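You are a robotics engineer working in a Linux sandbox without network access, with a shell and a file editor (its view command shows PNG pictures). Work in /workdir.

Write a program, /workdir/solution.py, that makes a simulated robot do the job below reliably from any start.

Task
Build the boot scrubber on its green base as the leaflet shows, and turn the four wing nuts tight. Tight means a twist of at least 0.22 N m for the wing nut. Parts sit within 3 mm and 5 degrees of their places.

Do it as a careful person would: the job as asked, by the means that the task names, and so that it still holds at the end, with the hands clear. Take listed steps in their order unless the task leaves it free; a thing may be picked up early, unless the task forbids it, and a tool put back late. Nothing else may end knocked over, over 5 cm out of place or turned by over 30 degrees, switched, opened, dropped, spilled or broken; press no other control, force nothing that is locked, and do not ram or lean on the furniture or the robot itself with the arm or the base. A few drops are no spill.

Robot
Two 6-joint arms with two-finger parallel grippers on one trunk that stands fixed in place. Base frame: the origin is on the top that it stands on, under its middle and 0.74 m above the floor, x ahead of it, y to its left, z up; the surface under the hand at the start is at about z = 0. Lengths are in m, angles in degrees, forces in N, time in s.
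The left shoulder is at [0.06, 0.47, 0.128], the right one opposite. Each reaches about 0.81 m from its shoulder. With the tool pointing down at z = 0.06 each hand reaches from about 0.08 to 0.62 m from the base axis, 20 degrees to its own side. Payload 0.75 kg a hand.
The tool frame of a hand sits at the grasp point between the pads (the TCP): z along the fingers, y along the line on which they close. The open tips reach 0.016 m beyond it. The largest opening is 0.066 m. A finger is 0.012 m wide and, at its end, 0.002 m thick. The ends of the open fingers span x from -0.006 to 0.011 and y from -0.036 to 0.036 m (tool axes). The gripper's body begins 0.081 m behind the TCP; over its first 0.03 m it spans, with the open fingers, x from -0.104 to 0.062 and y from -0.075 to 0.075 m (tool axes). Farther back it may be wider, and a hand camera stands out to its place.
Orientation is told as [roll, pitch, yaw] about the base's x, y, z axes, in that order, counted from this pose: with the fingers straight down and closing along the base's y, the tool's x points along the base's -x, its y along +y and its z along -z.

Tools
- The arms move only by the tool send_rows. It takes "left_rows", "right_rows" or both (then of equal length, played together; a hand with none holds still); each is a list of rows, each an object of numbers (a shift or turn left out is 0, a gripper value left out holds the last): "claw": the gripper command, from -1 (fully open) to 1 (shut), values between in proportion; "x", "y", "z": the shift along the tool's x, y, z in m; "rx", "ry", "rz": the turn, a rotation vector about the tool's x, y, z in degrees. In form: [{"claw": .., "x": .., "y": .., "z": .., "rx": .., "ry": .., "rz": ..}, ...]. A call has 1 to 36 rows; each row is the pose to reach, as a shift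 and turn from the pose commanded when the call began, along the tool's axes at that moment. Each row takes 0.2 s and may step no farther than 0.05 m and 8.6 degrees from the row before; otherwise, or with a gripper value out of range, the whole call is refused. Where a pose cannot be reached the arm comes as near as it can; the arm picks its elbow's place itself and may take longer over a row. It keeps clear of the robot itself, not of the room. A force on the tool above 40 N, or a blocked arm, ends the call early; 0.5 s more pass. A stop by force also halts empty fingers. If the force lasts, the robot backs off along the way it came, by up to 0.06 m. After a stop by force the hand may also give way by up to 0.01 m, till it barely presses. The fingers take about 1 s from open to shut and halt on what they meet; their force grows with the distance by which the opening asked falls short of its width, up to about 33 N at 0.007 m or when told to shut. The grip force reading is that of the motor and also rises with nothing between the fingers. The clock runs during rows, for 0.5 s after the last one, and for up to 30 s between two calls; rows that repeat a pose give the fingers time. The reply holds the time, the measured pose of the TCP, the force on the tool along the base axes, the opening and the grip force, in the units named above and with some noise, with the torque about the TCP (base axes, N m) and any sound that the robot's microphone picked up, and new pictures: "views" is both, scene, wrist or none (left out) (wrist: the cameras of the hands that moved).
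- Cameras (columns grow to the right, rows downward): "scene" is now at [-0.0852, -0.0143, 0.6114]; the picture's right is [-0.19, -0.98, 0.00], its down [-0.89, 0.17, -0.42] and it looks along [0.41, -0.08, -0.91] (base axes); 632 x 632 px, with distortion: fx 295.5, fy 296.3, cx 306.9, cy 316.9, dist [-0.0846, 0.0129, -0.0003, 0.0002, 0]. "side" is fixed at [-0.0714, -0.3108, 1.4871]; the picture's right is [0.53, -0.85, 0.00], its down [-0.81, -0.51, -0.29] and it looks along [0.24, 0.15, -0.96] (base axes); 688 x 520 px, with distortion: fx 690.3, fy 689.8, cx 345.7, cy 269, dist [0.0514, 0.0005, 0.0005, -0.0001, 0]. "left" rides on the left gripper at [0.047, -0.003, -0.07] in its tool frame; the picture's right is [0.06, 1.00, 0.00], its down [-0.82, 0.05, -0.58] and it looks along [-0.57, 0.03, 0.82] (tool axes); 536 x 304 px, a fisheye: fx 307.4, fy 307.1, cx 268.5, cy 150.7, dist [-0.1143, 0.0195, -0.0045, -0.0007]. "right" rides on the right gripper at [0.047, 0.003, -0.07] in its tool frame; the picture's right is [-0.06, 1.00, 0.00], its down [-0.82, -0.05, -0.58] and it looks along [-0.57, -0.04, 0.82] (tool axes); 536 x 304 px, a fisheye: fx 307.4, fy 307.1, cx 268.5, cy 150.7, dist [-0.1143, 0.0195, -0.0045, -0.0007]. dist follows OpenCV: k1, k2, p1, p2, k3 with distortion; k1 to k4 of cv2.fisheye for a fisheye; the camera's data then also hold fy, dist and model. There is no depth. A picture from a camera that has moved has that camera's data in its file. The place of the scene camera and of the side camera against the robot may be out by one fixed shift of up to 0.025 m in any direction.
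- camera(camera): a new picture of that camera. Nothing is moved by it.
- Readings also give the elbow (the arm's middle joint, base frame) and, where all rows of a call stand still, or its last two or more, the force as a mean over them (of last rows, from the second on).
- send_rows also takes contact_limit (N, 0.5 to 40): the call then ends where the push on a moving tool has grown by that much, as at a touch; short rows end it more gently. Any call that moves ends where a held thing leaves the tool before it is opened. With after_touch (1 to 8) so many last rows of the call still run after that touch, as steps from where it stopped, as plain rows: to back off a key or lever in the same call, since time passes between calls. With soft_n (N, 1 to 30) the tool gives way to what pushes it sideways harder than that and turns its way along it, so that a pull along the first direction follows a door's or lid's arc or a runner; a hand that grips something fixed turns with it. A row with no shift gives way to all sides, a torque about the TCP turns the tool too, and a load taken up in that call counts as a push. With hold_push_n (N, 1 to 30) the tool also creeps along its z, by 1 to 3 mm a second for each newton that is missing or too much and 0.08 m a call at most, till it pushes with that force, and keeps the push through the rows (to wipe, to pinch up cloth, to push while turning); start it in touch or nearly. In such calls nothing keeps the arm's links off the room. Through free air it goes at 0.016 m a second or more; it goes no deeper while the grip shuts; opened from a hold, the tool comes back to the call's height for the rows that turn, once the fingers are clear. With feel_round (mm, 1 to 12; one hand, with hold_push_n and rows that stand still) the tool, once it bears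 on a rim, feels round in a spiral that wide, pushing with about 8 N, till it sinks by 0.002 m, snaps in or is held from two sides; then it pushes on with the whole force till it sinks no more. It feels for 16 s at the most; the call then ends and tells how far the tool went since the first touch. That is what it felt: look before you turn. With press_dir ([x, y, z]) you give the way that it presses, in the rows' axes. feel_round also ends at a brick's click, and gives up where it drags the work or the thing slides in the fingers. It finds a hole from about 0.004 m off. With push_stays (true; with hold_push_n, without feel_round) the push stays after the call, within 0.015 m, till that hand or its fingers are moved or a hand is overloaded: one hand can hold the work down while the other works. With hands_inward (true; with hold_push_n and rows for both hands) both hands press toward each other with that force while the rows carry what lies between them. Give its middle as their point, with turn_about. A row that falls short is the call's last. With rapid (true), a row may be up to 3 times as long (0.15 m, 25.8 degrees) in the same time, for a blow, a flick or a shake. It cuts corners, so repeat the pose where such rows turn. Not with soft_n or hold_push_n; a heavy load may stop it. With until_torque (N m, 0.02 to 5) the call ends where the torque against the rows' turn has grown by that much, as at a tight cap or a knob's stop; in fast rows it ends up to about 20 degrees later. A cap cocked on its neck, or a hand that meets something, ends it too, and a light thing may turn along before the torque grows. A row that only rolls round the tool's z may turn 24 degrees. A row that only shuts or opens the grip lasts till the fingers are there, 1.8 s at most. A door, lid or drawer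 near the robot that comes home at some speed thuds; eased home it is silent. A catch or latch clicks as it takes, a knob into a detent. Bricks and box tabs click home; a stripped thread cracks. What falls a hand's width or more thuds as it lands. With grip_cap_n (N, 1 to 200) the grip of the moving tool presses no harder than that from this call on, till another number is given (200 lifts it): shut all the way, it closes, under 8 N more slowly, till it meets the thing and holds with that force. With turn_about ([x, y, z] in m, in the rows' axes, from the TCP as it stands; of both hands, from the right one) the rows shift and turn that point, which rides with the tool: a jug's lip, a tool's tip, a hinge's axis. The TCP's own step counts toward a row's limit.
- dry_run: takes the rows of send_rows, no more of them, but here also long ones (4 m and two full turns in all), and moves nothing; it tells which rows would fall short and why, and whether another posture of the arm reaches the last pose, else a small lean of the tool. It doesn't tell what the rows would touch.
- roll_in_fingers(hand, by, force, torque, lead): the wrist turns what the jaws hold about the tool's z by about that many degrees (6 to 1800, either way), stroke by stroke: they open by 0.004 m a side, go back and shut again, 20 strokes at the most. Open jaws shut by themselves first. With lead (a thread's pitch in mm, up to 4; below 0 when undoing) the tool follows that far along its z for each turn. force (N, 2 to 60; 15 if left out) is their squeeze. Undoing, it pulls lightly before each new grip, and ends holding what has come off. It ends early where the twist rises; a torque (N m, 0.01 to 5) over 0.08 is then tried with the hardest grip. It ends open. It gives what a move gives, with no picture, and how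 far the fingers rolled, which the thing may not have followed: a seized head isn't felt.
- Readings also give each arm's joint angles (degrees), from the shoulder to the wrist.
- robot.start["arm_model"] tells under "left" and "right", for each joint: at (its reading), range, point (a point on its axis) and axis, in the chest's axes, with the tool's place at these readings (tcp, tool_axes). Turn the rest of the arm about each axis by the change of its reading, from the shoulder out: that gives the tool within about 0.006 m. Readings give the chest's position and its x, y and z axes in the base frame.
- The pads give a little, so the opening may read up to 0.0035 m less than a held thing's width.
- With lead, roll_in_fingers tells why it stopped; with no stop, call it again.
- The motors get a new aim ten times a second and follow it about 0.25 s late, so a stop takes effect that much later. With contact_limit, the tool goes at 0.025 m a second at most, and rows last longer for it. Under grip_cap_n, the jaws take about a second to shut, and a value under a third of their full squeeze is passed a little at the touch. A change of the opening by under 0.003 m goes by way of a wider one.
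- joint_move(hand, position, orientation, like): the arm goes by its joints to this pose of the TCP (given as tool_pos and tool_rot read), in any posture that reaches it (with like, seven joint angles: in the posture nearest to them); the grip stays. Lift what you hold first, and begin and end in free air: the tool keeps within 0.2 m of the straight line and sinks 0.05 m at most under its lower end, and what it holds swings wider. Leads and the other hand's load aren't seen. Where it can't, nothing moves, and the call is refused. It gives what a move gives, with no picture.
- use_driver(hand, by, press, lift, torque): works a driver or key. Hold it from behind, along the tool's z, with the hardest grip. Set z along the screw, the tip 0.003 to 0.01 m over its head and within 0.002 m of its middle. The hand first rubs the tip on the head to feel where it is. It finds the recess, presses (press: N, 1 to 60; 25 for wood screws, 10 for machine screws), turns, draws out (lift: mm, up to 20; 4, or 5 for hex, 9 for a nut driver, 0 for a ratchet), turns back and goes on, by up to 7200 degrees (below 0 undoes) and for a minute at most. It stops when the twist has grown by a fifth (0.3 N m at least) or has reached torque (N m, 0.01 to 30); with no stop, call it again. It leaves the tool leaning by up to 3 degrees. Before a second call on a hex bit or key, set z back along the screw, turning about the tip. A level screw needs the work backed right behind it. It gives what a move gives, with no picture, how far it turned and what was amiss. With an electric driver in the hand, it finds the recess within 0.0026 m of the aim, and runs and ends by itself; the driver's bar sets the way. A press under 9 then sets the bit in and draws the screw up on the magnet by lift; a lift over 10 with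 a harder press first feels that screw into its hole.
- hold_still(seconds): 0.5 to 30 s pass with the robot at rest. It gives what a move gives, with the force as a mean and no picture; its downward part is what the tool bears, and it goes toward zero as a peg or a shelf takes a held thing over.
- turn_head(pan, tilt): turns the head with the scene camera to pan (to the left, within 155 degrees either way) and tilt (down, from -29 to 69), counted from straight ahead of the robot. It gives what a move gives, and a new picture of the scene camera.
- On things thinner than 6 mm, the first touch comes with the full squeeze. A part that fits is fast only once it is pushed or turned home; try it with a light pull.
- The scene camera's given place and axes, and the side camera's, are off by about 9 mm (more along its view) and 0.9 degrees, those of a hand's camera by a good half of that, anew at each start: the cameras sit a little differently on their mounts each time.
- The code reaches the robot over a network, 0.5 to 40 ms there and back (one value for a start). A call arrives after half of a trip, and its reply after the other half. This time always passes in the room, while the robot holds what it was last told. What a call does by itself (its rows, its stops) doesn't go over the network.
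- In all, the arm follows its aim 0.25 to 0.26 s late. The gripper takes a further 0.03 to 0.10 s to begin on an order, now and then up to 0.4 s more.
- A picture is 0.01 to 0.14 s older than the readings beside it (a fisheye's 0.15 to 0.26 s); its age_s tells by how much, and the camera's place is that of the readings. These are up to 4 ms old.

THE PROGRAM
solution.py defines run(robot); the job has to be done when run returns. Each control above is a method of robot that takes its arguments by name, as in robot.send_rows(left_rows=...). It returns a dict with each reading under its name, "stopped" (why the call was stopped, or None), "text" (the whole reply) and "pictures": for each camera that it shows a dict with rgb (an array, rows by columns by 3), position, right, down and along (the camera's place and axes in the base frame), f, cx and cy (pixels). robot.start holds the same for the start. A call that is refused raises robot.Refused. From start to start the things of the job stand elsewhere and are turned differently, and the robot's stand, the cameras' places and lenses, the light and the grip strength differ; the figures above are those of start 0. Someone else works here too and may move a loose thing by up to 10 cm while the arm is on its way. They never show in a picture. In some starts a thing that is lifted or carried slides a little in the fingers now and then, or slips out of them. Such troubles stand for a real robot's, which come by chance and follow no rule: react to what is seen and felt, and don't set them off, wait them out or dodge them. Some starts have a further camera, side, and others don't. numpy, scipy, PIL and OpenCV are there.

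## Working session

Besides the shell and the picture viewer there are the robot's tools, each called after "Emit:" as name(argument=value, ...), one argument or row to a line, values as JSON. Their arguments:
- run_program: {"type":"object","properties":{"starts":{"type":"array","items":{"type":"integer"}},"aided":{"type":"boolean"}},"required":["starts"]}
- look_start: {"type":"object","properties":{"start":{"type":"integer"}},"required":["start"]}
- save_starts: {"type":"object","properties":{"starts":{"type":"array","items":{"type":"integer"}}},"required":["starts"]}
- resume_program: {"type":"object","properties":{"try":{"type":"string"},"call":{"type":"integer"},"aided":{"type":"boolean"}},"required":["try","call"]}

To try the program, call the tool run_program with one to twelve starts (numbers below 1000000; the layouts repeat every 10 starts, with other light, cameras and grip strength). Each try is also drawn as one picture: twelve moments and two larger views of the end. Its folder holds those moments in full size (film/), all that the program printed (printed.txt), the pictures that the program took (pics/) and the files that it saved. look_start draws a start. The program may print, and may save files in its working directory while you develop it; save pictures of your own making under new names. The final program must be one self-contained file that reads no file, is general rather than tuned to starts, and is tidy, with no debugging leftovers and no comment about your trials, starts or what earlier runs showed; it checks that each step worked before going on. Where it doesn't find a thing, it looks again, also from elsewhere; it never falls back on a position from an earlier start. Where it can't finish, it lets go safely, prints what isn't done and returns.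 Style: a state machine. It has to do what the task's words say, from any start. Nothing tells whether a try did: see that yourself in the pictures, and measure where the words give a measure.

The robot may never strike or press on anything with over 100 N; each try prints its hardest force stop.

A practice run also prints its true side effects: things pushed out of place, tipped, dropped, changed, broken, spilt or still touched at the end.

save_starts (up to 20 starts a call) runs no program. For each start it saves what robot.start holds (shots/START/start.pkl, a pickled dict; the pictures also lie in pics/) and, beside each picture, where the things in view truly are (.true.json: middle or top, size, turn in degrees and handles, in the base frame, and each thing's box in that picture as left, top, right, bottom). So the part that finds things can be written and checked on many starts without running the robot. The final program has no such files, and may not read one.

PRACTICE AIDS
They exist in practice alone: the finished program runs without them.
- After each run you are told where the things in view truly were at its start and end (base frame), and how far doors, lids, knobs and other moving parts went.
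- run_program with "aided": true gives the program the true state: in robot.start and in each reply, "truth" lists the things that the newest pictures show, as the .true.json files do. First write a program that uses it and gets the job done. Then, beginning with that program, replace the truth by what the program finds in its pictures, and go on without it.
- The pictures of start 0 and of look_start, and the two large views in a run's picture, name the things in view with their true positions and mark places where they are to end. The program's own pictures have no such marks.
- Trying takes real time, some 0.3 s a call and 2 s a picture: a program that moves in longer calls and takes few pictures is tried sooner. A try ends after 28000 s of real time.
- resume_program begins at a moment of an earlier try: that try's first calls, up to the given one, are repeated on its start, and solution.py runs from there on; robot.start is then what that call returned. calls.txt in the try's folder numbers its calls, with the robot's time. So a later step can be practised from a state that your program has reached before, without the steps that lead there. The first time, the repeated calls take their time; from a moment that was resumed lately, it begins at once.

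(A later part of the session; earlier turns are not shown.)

```bash
cd /workdir; ls; wc -l src/*; cat src/a_head.py src/b_kinematics.py src/c_solids.py
```

```text
dev
pics
runs
shots
solution.py
src
src_020
src_022
start0
v
    84 src/a_head.py
    51 src/b_kinematics.py
   121 src/c_solids.py
   275 src/d_vision.py
    64 src/e_parts.py
   140 src/f_search.py
   195 src/g_arm.py
   115 src/h_kinds.py
   185 src/i_bench.py
   317 src/j_cell.py
   159 src/k_plan.py
   525 src/m_job.py
  2231 total
"""Builds the boot scrubber on its green base with two soft arms and three cameras."""

import contextlib
import functools
import itertools

import cv2
import numpy as np
from scipy import ndimage
from scipy.optimize import least_squares
from scipy.spatial import ConvexHull
from scipy.spatial.transform import Rotation

MM = 0.001
DEG = np.pi / 180
X, Y, Z = np.eye(3)


# ---------------------------------------------------------------- poses (4 x 4 matrices)

def pose(position=(0, 0, 0), rotation=None):
    result = np.eye(4)
    result[:3, 3] = position
    if rotation is not None:
        result[:3, :3] = rotation
    return result


def turn(vector):
    """Rotation matrix of a rotation vector."""
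    return cv2.Rodrigues(np.asarray(vector, float))[0]


def turn_vector(rotation):
    return Rotation.from_matrix(rotation[:3, :3]).as_rotvec()


def flat_pose(x, y, z, yaw):
    return pose((x, y, z), turn(Z * yaw))


def inverse(frame):
    return pose(-frame[:3, :3].T @ frame[:3, 3], frame[:3, :3].T)


def carry(frame, points):
    return np.asarray(points, float) @ frame[:3, :3].T + frame[:3, 3]


def nudged(frame, step):
    """The pose shifted by step[:3] and turned about its own origin by step[3:], in outer axes."""
    return pose(frame[:3, 3] + step[:3], turn(step[3:]) @ frame[:3, :3])


def gap(frame, other):
    """The step that nudges `other` into `frame`."""
    return np.r_[frame[:3, 3] - other[:3, 3], turn_vector(frame[:3, :3] @ other[:3, :3].T)]


def raised(frame, height):
    return pose(Z * height) @ frame


def yaw_of(frame):
    return np.arctan2(frame[1, 0], frame[0, 0])


def flattened(frame):
    """The upright pose on the table below a pose."""
    return flat_pose(*frame[:2, 3], 0, yaw_of(frame))


def wrap(angle, period=2 * np.pi):
    return (angle + period / 2) % period - period / 2


def norm(vectors):
    return np.linalg.norm(vectors, axis=-1)


def unit(vectors):
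    return vectors / np.maximum(norm(vectors), 1e-12)[..., None]


# ---------------------------------------------------------------- the arms' build

SHOULDERS = {"left": np.array([0.06, 0.47, 0.128]), "right": np.array([0.06, -0.47, 0.128])}
UPPER_ARM, FOREARM, HAND = np.array([0.06, 0.0, 0.3]), 0.3, 0.1997
LINKS = ((Z, 0 * X), (Y, 0 * X), (Y, UPPER_ARM), (X, FOREARM * X), (Y, 0 * X), (X, 0 * X))
LINK_TO_TOOL = pose(HAND * X, [[0, 0, 1], [0, 1, 0], [-1, 0, 0]])
DOWN = np.diag([-1.0, 1.0, -1.0])
LOWEST = np.array([-165, -80, 22, -120, 12, -166]) * DEG
HIGHEST = np.array([165, 66, 165, 120, 119, 166]) * DEG


def link_poses(side, joints):
    """The poses of the six links and, last, of the tool."""
    frames = [pose(SHOULDERS[side])]
    for (axis, offset), angle in zip(LINKS, joints - np.array([0, 0, np.pi / 2, 0, 0, 0])):
        frames.append(frames[-1] @ pose(offset, turn(axis * angle)))
    return frames[1:] + [frames[-1] @ LINK_TO_TOOL]


def tool_pose(side, joints):
    return link_poses(side, joints)[-1]


def joints_for(side, tool):
    """Joint angles (elbow up, wrist bent down) that give the tool's pose; NaN beyond the reach."""
    wrist = tool[:3, 3] - HAND * tool[:3, 2] - SHOULDERS[side]
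    upper, kink = norm(UPPER_ARM), np.arctan2(UPPER_ARM[0], UPPER_ARM[2])
    cosine = (wrist @ wrist - upper ** 2 - FOREARM ** 2) / (2 * upper * FOREARM)
    if abs(cosine) > 1:
        return np.full(6, np.nan)
    bend, waist = np.arccos(cosine), np.arctan2(wrist[1], wrist[0])
    shoulder = (np.arctan2(np.hypot(wrist[0], wrist[1]), wrist[2]) - kink
                - np.arctan2(FOREARM * np.sin(bend), upper + FOREARM * cosine))
    forearm = turn(Z * waist) @ turn(Y * (shoulder + bend + kink - np.pi / 2))
    rest = forearm.T @ tool[:3, :3] @ LINK_TO_TOOL[:3, :3].T
    return np.array([waist, shoulder, bend + kink, np.arctan2(rest[1, 0], -rest[2, 0]),
                     np.arccos(np.clip(rest[0, 0], -1, 1)), np.arctan2(rest[0, 1], rest[0, 2])])


def jacobian(side, joints):
    """How the tool shifts and turns per radian of each joint."""
    *links, tool = link_poses(side, joints)
    axes = np.array([link[:3, :3] @ axis for link, (axis, _) in zip(links, LINKS)])
    return np.r_[np.cross(axes, [tool[:3, 3] - link[:3, 3] for link in links]).T, axes.T]


def read_pose(reply, side):
    rotation = Rotation.from_euler("xyz", reply[side + "_tool_rot"], degrees=True).as_matrix()
    return pose(reply[side + "_tool_pos"], rotation @ DOWN)


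# ---------------------------------------------------------------- shapes

TABLE, GREEN, WOOD, BLACK, RED, YELLOW, HOLE, CLUTTER, PAPER, STEEL, BLADE, RIDGE = range(12)
COLOURS = np.array([(200, 190, 160), (55, 100, 68), (200, 152, 105), (38, 38, 38), (105, 30, 24),
                    (165, 125, 30), (12, 9, 6), (0, 0, 0), (215, 205, 190)] + [(150, 160, 160)] * 3, np.float32)


class Solid:
    """A convex piece of one material. Only `sharp` pieces have an outline worth fitting."""

    def __init__(self, corners, material, sharp=True):
        self.corners, self.material, self.sharp = np.asarray(corners, float), material, sharp
        hull = ConvexHull(self.corners)
        _, first, face = np.unique(hull.equations.round(5) + 0.0, axis=0, return_index=True,
                                   return_inverse=True)
        self.planes = hull.equations[first]
        edges = [(*np.delete(hull.simplices[i], k), face[i], face[j])
                 for i, neighbours in enumerate(hull.neighbors) for k, j in enumerate(neighbours)
                 if i < j and face[i] != face[j]]
        edges = np.array(edges)
        self.ends, self.faces = self.corners[edges[:, :2]], self.planes[edges[:, 2:]]
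        self.middle = (self.corners.min(0) + self.corners.max(0)) / 2
        self.radius = norm(self.corners - self.middle).max()
        self.wire = np.unique(self.edge_points(max(10 * MM, self.radius / 20)).round(6), axis=0)

    def distance(self, points):
        """A lower bound of each point's distance from the piece; below zero inside it."""
        return (points @ self.planes[:, :3].T + self.planes[:, 3]).max(-1)

    def edge_points(self, spacing):
        counts = np.ceil(norm(self.ends[:, 1] - self.ends[:, 0]) / spacing).astype(int) + 1
        return np.concatenate([np.linspace(a, b, count) for (a, b), count in zip(self.ends, counts)])

    def entry(self, eye, rays):
        """How far each unit ray from the eye runs before it enters (inf if it misses)."""
        depth = np.full(len(rays), np.inf)
        offset = self.middle - eye
        near = np.flatnonzero(offset @ offset - np.maximum(rays @ offset, 0) ** 2 < self.radius ** 2)
        if len(near):
            slope = rays[near] @ self.planes[:, :3].T + 1e-12
            reach = -(self.planes[:, :3] @ eye + self.planes[:, 3]) / slope
            enter = np.where(slope < 0, reach, 0).max(1)
            leave = np.where(slope > 0, reach, np.inf).min(1)
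            depth[near] = np.where(enter < leave, enter, np.inf)
        return depth


def box(xs, ys, zs, material, sharp=True):
    return Solid(np.array(list(itertools.product(xs, ys, zs))) * MM, material, sharp)


def lathe(x, y, profile, material, sides=16, sharp=True):
    """An upright round piece; the profile lists (radius, height) in mm."""
    angles = np.arange(sides) * 2 * np.pi / sides
    swell = 2 / (1 + np.cos(np.pi / sides))
    return Solid(np.array([(x + swell * r * np.cos(a), y + swell * r * np.sin(a), z)
                           for r, z in profile for a in angles]) * MM, material, sharp)


def plate(outline, ys, material, sharp=True):
    """A piece with the same (x, z) outline between two y, in mm."""
    return Solid(np.array([(x, y, z) for x, z in outline for y in ys]) * MM, material, sharp)


def mouth(x, y, z, radius, material=HOLE):
    """The opening of a hole in a top face."""
    return lathe(x, y, [(radius, z - 0.05), (radius, z + 0.05)], material)


class Body:
    def __init__(self, solids, frame):
        self.solids, self.frame = solids, frame

    def outline(self, eye):
        """Ends, inner point and material of the edges that bound each piece as seen from the eye."""
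        local = np.r_[carry(inverse(self.frame), eye), 1]
        ends, inner, material = [np.zeros((0, 2, 3))], [np.zeros((0, 3))], [np.zeros(0, int)]
        for solid in self.solids:
            if solid.sharp:
                front = solid.faces @ local > 0
                ends.append(solid.ends[front[:, 0] != front[:, 1]])
                inner.append(np.tile(solid.middle, (len(ends[-1]), 1)))
                material.append(np.full(len(ends[-1]), solid.material))
        return np.concatenate(ends), np.concatenate(inner), np.concatenate(material)

    def corners(self):
        return carry(self.frame, np.concatenate([solid.corners for solid in self.solids]))


class Crowd:
    """Bodies that stand still, made ready for asking how near others come to them."""

    def __init__(self, bodies):
        self.pieces = [(solid, inverse(body.frame), carry(body.frame, solid.wire))
                       for body in bodies for solid in body.solids if solid.material not in (HOLE, RIDGE)]
        self.lows = np.array([wire.min(0) for _, _, wire in self.pieces]).reshape(-1, 3)
        self.highs = np.array([wire.max(0) for _, _, wire in self.pieces]).reshape(-1, 3)

    def clearance(self, bodies, enough=0.03):
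        """The least distance of the bodies from the crowd, or `enough` if it is more."""
        for solid, back, wire in Crowd(bodies).pieces:
            apart = np.maximum(self.lows - wire.max(0), wire.min(0) - self.highs).max(1)
            for i in np.flatnonzero(apart < max(enough, 0)):
                other, other_back, other_wire = self.pieces[i]
                enough = min(enough, other.distance(carry(other_back, wire)).min(),
                             solid.distance(carry(back, other_wire)).min())
        return enough


def cast(bodies, eye, rays):
    """Distance to and material of the first thing that each ray meets."""
    depth, material = np.full(len(rays), np.inf), np.full(len(rays), TABLE)
    for body in bodies:
        local_eye, local_rays = carry(inverse(body.frame), eye), rays @ body.frame[:3, :3]
        for solid in body.solids:
            entry = solid.entry(local_eye, local_rays)
            closer = entry < depth
            depth[closer], material[closer] = entry[closer], solid.material
    return depth, material
```

```bash
cd /workdir; cat src/d_vision.py src/e_parts.py
```

```text
# ---------------------------------------------------------------- pictures and model fitting

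TONES = np.array([(0.33, 0.33, 0.33), (1.0, -1.0, 0.0), (0.5, 0.5, -1.0)], np.float32)


class View:
    """A picture with its lens and the best known pose of its camera."""

    def __init__(self, picture, frame=None):
        self.rgb = np.asarray(picture["rgb"], np.uint8)
        self.tones = cv2.transform(cv2.GaussianBlur(self.rgb.astype(np.float32), (0, 0), 0.7), TONES)
        self.focal = np.array([picture["f"], picture.get("fy", picture["f"])])
        self.centre = np.array([picture["cx"], picture["cy"]])
        self.dist = np.asarray(picture.get("dist", np.zeros(5)), float)
        self.fisheye = picture.get("model") == "fisheye"
        axes = np.array([picture["right"], picture["down"], picture["along"]], float).T
        self.given = pose(picture["position"], Rotation.from_matrix(axes).as_matrix())
        self.frame = self.given if frame is None else frame
        self.screens = []

    @property
    def eye(self):
        return self.frame[:3, 3]

    def project(self, points):
        local = carry(inverse(self.frame), points)
        if self.fisheye:
            off_axis = np.maximum(norm(local[..., :2]), 1e-9)
            angle = np.arctan2(off_axis, local[..., 2])
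            bent = angle * np.polyval(np.r_[self.dist[3::-1], 1], np.minimum(angle, 1.3) ** 2)
            plane = local[..., :2] * (bent / off_axis)[..., None]
        else:
            k1, k2, p1, p2, k3 = self.dist
            x, y = np.moveaxis(local[..., :2] / np.maximum(local[..., 2:], 1e-3), -1, 0)
            r2 = np.minimum(x * x + y * y, 3.0)
            scale = 1 + r2 * (k1 + r2 * (k2 + r2 * k3))
            plane = np.stack([x * scale + 2 * p1 * x * y + p2 * (r2 + 2 * x * x),
                              y * scale + 2 * p2 * x * y + p1 * (r2 + 2 * y * y)], -1)
        return plane * self.focal + self.centre

    def rays(self, pixels):
        plane = ((np.asarray(pixels, float) - self.centre) / self.focal).reshape(-1, 1, 2)
        undistort = cv2.fisheye.undistortPoints if self.fisheye else cv2.undistortPoints
        plane = undistort(plane, np.eye(3), self.dist).reshape(-1, 2)
        return unit(np.c_[plane, np.ones(len(plane))]) @ self.frame[:3, :3].T

    def on_level(self, pixels, height):
        rays = self.rays(pixels)
        return self.eye + rays * ((height - self.eye[2]) / np.minimum(rays[:, 2:], -1e-3))

    def shows(self, pixels, margin=3):
        size = np.array(self.rgb.shape[1::-1]) - 1
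        inside = ((pixels >= margin) & (pixels <= size - margin)).all(-1)
        return inside & (norm(pixels - self.centre) < 285) if self.fisheye else inside

    def sample(self, image, pixels):
        grid = np.asarray(pixels, np.float32).reshape(len(pixels), -1, 2)
        values = cv2.remap(image, grid, None, cv2.INTER_LINEAR, borderMode=cv2.BORDER_REPLICATE)
        return values.reshape(pixels.shape[:-1] + image.shape[2:])

    def silhouette(self, bodies, grow=0):
        mask = np.zeros(self.rgb.shape[:2], np.uint8)
        for body in bodies:
            for solid in body.solids:
                points = carry(body.frame, solid.wire)
                points = points[unit(points - self.eye) @ self.frame[:3, 2] > 0.3]
                if len(points) > 2:
                    cv2.fillConvexPoly(mask, cv2.convexHull(self.project(points).round().astype(np.int32)), 1)
        return cv2.dilate(mask, np.ones((2 * grow + 1, 2 * grow + 1), np.uint8)) > 0

    def labels(self):
        """Each pixel's material, judged by its colour against that of the table around it."""
        logs = np.log(cv2.GaussianBlur(self.rgb.astype(np.float32), (0, 0), 0.8) + 12)
        tint = cv2.transform(logs, np.array([(1 / 3, 1 / 3, 1 / 3), (1, -1, 0), (0, 1, -1)], np.float32))
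        small = cv2.resize(tint, None, fx=0.25, fy=0.25, interpolation=cv2.INTER_AREA)
        pixels = np.indices(small.shape[:2])[::-1].reshape(2, -1).T * 4 + 1.5
        seen = (on_table(self.on_level(pixels, 0)) & self.shows(pixels)).reshape(small.shape[:2])
        pale = small[seen & (abs(small - (5.2, 0.05, 0.16)) < (0.8, 0.14, 0.13)).all(-1)]
        table = np.broadcast_to(commonest(pale) if len(pale) else (5.2, 0.05, 0.16), small.shape)
        for _ in range(3):
            plain = (seen & (abs(small - table) < (0.5, 0.045, 0.028)).all(-1)).astype(np.float32)[..., None]
            weight = cv2.GaussianBlur(plain, (0, 0), 10)[..., None]
            table = (cv2.GaussianBlur(small * plain, (0, 0), 10) + 1e-3 * table) / (weight + 1e-3)
        light, reddish, yellowish = np.moveaxis(tint - cv2.resize(table, tint.shape[1::-1]), -1, 0)
        rules = ((RED, (reddish > 0.33) & (yellowish < 0.3)),
                 (YELLOW, (yellowish > 0.33) & (reddish > -0.05)),
                 (GREEN, (reddish < -0.2) & (yellowish > -0.1) & (light < -0.3)),
                 (BLACK, (light < -1.05) | ((light < -0.6) & (yellowish < -0.04))),
                 (WOOD, (reddish > 0.065) & (yellowish > 0.065)),
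                 (STEEL, (yellowish < -0.04) & (reddish + yellowish < -0.11)),
                 (PAPER, yellowish < -0.035),
                 (TABLE, (abs(reddish + 0.03) < 0.1) & (yellowish < 0.065) & (light > -0.6)))
        return np.select([rule for _, rule in rules], [name for name, _ in rules], CLUTTER).astype(np.uint8)


def on_table(points):
    return (points[..., 0] > 0.03) & (points[..., 0] < 0.72) & (abs(points[..., 1]) < 0.74)


def commonest(tints):
    """The middle of the densest cluster of hues."""
    counts, *bins = np.histogram2d(tints[:, 1], tints[:, 2], 50, ((-0.15, 0.35),) * 2)
    peak = np.unravel_index(ndimage.gaussian_filter(counts, 1.5).argmax(), counts.shape)
    distance = norm(tints[:, 1:] - (bins[0][peak[0]], bins[1][peak[1]]))
    return np.median(tints[distance <= distance.min() + 0.03], 0)


class Edges:
    """Points on a body's visible outline, with the colour step expected across each."""

    def __init__(self, view, body, scene, spacing=4.0, clearance=3.0):
        self.view, self.body = view, body
        ends, inner, material = body.outline(view.eye)
        ends_seen = view.project(carry(body.frame, ends))
        length = np.minimum(norm(ends_seen[:, 1] - ends_seen[:, 0]), 600) / spacing
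        count = np.maximum(np.round(length), 1).astype(int)
        edge = np.repeat(np.arange(len(ends)), count)
        along = (np.arange(len(edge)) - np.repeat(np.cumsum(count) - count, count) + 0.5) / count[edge]
        run = ends[edge, 1] - ends[edge, 0]
        points = ends[edge, 0] + run * along[:, None]
        pixels = view.project(carry(body.frame, points))
        tangent = unit(view.project(carry(body.frame, points + unit(run) * 1e-4)) - pixels)
        inward = view.project(carry(body.frame, points + unit(inner[edge] - points) * 1e-4)) - pixels
        normal = tangent[:, ::-1] * (1, -1)
        normal *= -np.sign((normal * inward).sum(1))[:, None]
        self.points, self.pixels, self.normal = points, pixels, normal
        self.weight, self.inside = np.minimum(length / count, 1)[edge], material[edge]
        self.outside = np.full(len(edge), TABLE)
        self.whole = self.weight.sum()
        self.keep(view.shows(pixels) & (self.weight > 0.02))
        if len(self.points):
            self.drop_hidden(list(scene) + view.screens, clearance)

    def keep(self, chosen):
        for name in ("points", "pixels", "normal", "weight", "inside", "outside"):
            setattr(self, name, getattr(self, name)[chosen])

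    def drop_hidden(self, scene, clearance):
        view = self.view
        distance = norm(carry(self.body.frame, self.points) - view.eye)
        offsets = np.array([-clearance, -0.3, 1.5, clearance])[:, None, None]
        rays = view.rays(self.pixels + offsets * self.normal)
        depth, material = (a.reshape(4, -1) for a in cast(scene, view.eye, rays))
        covered = (depth < distance - 4 * MM) & (material != self.inside)
        self.outside = material[2]
        self.keep(~covered.any(0) & (material[1] == self.inside) & (depth[1] > distance - 12 * MM)
                  & (material[2] != self.inside) & (material[2:] != CLUTTER).all(0))

    def response(self, pixels):
        """How well the picture steps as expected at pixels of shape (edge points, any, 2)."""
        view, normal = self.view, self.normal[:, None]
        side = normal[..., ::-1] * (1.2, -1.2)
        step = sum(view.sample(view.tones, pixels + shift - normal * 0.8)
                   - view.sample(view.tones, pixels + shift + normal * 0.8) for shift in (-side, 0, side)) / 3
        size = norm(step)
        expected = unit((COLOURS[self.inside] - COLOURS[self.outside]) @ TONES.T)
        agreement = np.maximum((step * expected[:, None]).sum(-1) / np.maximum(size, 1e-6), 0) ** 2
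        mirror = (self.inside >= STEEL) | (self.outside >= STEEL)
        return size * np.where(mirror[:, None], 0.7, agreement)

    def search(self, reach):
        """The best step across each edge point: its offset in pixels and the trust in it."""
        offsets = np.arange(-reach - 0.5, reach + 0.6, 0.5)
        score = self.response(self.pixels[:, None] + offsets[:, None] * self.normal[:, None])
        left, middle, right = score[:, :-2], score[:, 1:-1], score[:, 2:]
        peaks = np.where((middle >= left) & (middle > right), middle, 0)
        best = (np.sqrt(peaks) * np.exp(-0.5 * (offsets[1:-1] / reach) ** 2)).argmax(1)
        rows = np.arange(len(best))
        left, middle, right, peak = (a[rows, best] for a in (left, middle, right, peaks))
        fraction = np.clip(0.5 * (right - left) / np.maximum(2 * middle - left - right, 1e-6), -0.5, 0.5)
        return offsets[1:-1][best] + 0.5 * fraction, np.clip((peak - 3) / 12, 0, 1)

    def slopes(self):
        """How far each point moves across its edge in the picture per metre of shift."""
        world = carry(self.body.frame, self.points)
        moved = self.view.project(world[:, None] + np.eye(3) * 1e-5) - self.view.project(world)[:, None]
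        return (moved * self.normal[:, None]).sum(-1) / 1e-5


class Belief:
    """A pose to be fitted, shared by views or bodies and tied to where it is believed to be.

    The doubt is given along and about the axes of `pivot`, a pose that rides with the owners."""

    def __init__(self, owners, shift, tilt, pivot=None):
        self.owners = owners
        pivot = owners[0].frame if pivot is None else pivot
        self.start = self.pivot = pose(pivot[:3, 3], turn(turn_vector(pivot)))
        self.sigma = np.r_[np.broadcast_to(shift, 3), np.broadcast_to(tilt, 3)]
        self.covariance = np.diag(self.sigma ** 2)

    def strain(self):
        return gap(inverse(self.start) @ self.pivot, pose()) / self.sigma

    def apply(self, step):
        moved = self.pivot @ nudged(pose(), step)
        for owner in self.owners:
            owner.frame = moved @ inverse(self.pivot) @ owner.frame
        self.pivot = moved


def fit(sightings, beliefs, reaches=(6, 3, 2)):
    """Moves the believed poses till the outlines of (view, body, scene) lie on the pictures' edges.

    Returns, for each sighting, the length of outline that matched and the length looked for."""
    sigma = np.concatenate([belief.sigma for belief in beliefs])
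    support = np.zeros((len(sightings), 2))
    for reach in reaches:
        found = []
        for index, sighting in enumerate(sightings):
            edges = Edges(*sighting)
            support[index] = 0, edges.weight.sum()
            if len(edges.points):
                offset, trust = edges.search(reach)
                found.append((index, edges, edges.pixels + offset[:, None] * edges.normal, trust, edges.slopes()))
        for scale in (reach / 2, reach / 3, reach / 4):
            matrix = np.eye(len(sigma))
            vector = -np.concatenate([belief.strain() for belief in beliefs])
            for index, edges, target, trust, slopes in found:
                world = carry(edges.body.frame, edges.points)
                miss = ((target - edges.view.project(world)) * edges.normal).sum(1)
                jacobian = np.zeros((len(miss), len(sigma)))
                for i, belief in enumerate(beliefs):
                    sign = (edges.body in belief.owners) - (edges.view in belief.owners)
                    if sign:
                        axes, lever = belief.pivot[:3, :3], np.cross(world - belief.pivot[:3, 3], slopes)
                        jacobian[:, 6 * i:6 * i + 6] = sign * np.c_[slopes @ axes, lever @ axes] * belief.sigma
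                weight = edges.weight * trust / (1 + (miss / scale) ** 2) ** 2
                matrix += jacobian.T @ (jacobian * weight[:, None])
                vector += jacobian.T @ (weight * miss)
                support[index, 0] = edges.weight @ ((trust > 0.25) & (abs(miss) < 1))
            covariance = np.linalg.inv(matrix)
            step, covariance = covariance @ vector * sigma, covariance * np.outer(sigma, sigma)
            for i, belief in enumerate(beliefs):
                belief.apply(step[6 * i:6 * i + 6])
                belief.covariance = covariance[6 * i:6 * i + 6, 6 * i:6 * i + 6]
    return support


def best_nudge(sightings, pivot, spans, steps, telling=None):
    """Tries the sighted bodies at a grid of shifts and turns about the pivot. Returns the best such move.

    With a direction as `telling`, only the outline across it counts, and a move has to be clearly better."""
    grid = np.array(list(itertools.product(*(np.arange(-round(span / step), round(span / step) + 1) * step
                                             for span, step in zip(spans, steps)))))
    moves = np.tile(np.eye(4), (len(grid), 1, 1))
    moves[:, :3, 3], moves[:, :3, :3] = grid[:, :3], Rotation.from_rotvec(grid[:, 3:]).as_matrix()
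    moves = pivot @ moves @ inverse(pivot)
    score = -norm(grid / (np.array(spans) + 1e-6))
    for sighting in sightings:
        edges = Edges(*sighting, spacing=8 if telling is None else 3)
        if telling is not None and len(edges.points):
            slopes = edges.slopes()
            edges.keep(abs(slopes @ telling) > 0.3 * norm(slopes))
        world = carry(edges.body.frame, edges.points)
        for first in range(0, len(moves) if len(world) else 0, 1000):
            some = slice(first, first + 1000)
            points = np.einsum("mij,nj->nmi", moves[some, :3, :3], world) + moves[some, :3, 3]
            score[some] += edges.weight @ np.minimum(edges.response(edges.view.project(points)), 20)
    if telling is not None:
        score -= (0.2 * score + 40) * np.minimum(norm(grid) / (4 * MM), 1)
    return moves[score.argmax()]


def search_pose(sightings, pivot, spans, steps, telling=None):
    body = sightings[0][1]
    body.frame = best_nudge(sightings, pivot, spans, steps, telling) @ body.frame


def share(support):
    """The part of the outline looked for that was found."""
    return support[..., 0].sum() / (support[..., 1].sum() + 3)


# ---------------------------------------------------------------- the kit and the hands (mm)

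SIGNS = (-1, 1)
STUDS = [(68 * a, 112 * b) for a in SIGNS for b in SIGNS]
STUD_TOP, PIN_TOP, RACK_TOP, FEET = 121, 20, 14, 3 * MM
BASE = ([box((-94.7, 94.7), (-134.6, 134.6), (0, 6), GREEN)]
        + [lathe(x, y, [(10.4, 6), (10.4, 22)], GREEN) for x, y in STUDS]
        + [lathe(x, y, [(3.75, 22), (3.75, STUD_TOP - 0.8), (3, STUD_TOP)], STEEL) for x, y in STUDS]
        + [lathe(68 * a, y, [(2.5, 6), (2.5, PIN_TOP - 2), (1, PIN_TOP)], STEEL, 12)
           for a in SIGNS for y in (-69, -23, 23, 69)])


def sole_brush(colour):
    return [box((-85, 85), (-14, 14), (0, 16), WOOD), box((-46, 46), (-11, 11), (16, 45), colour, False),
            *(mouth(68 * a, 0, 16, 3.3) for a in SIGNS)]


SCRAPER_BAR = [box((-128, 128), (-13, 13), (0, 4), STEEL), box((-91, 91), (10, 13), (4, 31.9), BLADE),
               box((-91, 91), (10, 13), (31.9, 32), RIDGE), *(mouth(112 * a, 0, 4, 4.4, RIDGE) for a in SIGNS)]
SIDE_BRUSH = [box((-85, 85), (-17, 17), (0, 40), WOOD), box((-50, 50), (17, 46), (4, 36), YELLOW, False),
              *(mouth(68 * a, 0, 40, 4.4) for a in SIGNS)]
COVER_STRIP = [box((-85, 85), (-14, 14), (0, 8), GREEN), *(mouth(68 * a, 0, 8, 4.4) for a in SIGNS)]
RACK = [box((38 * a, 52 * a), (-22, 22), (0, RACK_TOP - 3), CLUTTER, False) for a in SIGNS]
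SPACER_TUBE = [lathe(0, 0, [(10.9, 0), (10.9, 35)], BLACK, 24), *(mouth(0, 0, z, 4.5) for z in (0, 35))]
WING = np.array([(8, 2), (15, 5.5), (19.5, 14), (19.3, 17), (17.3, 19), (13.5, 17.7), (8, 11.5)])
WING_NUT = [lathe(0, 0, [(8.8, 0.2), (8.5, 11.9)], STEEL), mouth(0, 0, 12, 8.5, RIDGE), mouth(0, 0, 12.1, 4.4),
            mouth(0, 0, 0.15, 8.7, RIDGE), mouth(0, 0, 0.05, 4.4),
            *(plate(WING * (a, 1), (-1.8, 1.8), BLADE) for a in SIGNS),
            *(plate(np.r_[WING[i:i + 2], WING[i:i + 2] + (0, 0.15)] * (a, 1), (-1.8, 1.8), RIDGE)
              for a in SIGNS for i in (4, 5))]
LEAFLET = [plate([(0, 0), (157, 260), (165, 255), (10, 0)], (-217, 217), PAPER)]
PALM = [box((-20, 20), (-75, 75), (-110, -81), CLUTTER, False), box((-38, 32), (-30, 30), (-225, -95), CLUTTER, False),
        box((-104, -38), (-22, 22), (-140, -98), CLUTTER, False), box((20, 62), (-12, 12), (-92, -72), CLUTTER, False)]
ARM_FOOT = [lathe(0, 0, [(108, -128), (108, -120), (72, -50)], CLUTTER, 8, False),
            box((-200, -60), (-50, 50), (-128, -60), CLUTTER, False)]
ARM_LINKS = ([box((-32, 32), (-58, 58), (-55, 18), CLUTTER, False)],
             [box((-24, 24), (-42, 42), (-15, 318), CLUTTER, False), box((-24, 80), (-52, 52), (255, 322), CLUTTER, False)],
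             [box((-20, 205), (-48, 48), (-22, 24), CLUTTER, False)],
             [box((-100, 18), (-36, 36), (-22, 24), CLUTTER, False)])
POLE = [plate([(-27, 0), (27, 0), (-90, 450), (-170, 450)], (-27, 27), CLUTTER, False), lathe(0, 0, [(50, 0), (50, 30)], CLUTTER, 8, False)]


def finger(side, sections, material):
    """The finger on the given side of a shut hand, from (z, x span, y span) sections."""
    return Solid(np.array([(x, side * y, z) for z, xs, ys in sections for x in xs for y in ys]) * MM,
                 material, material != CLUTTER)


FINGER_TIP = [(16, (-1.4, 8.6), (0, 1.6)), (-25, (-16.3, 16.7), (4.1, 19.5))]
FINGER_ROOT = [(-25, (-17, 17.5), (4, 20)), (-58, (-28, 28), (2, 28)), (-81, (-22, 22), (0, 40))]
FINGER_TIPS = {side: [finger(side, FINGER_TIP, BLACK)] for side in SIGNS}
FINGERS = {side: [finger(side, FINGER_TIP, CLUTTER), finger(side, FINGER_ROOT, CLUTTER)] for side in SIGNS}


def finger_bodies(tool, opening, shapes=FINGERS):
    return [Body(shapes[side], tool @ pose(side * opening / 2 * Y)) for side in SIGNS]


def arm_bodies(side, joints, opening):
    *links, tool = link_poses(side, joints)
    return [Body(ARM_FOOT, pose(SHOULDERS[side])), *map(Body, ARM_LINKS, links), Body(PALM, tool),
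            *finger_bodies(tool, opening)]
```

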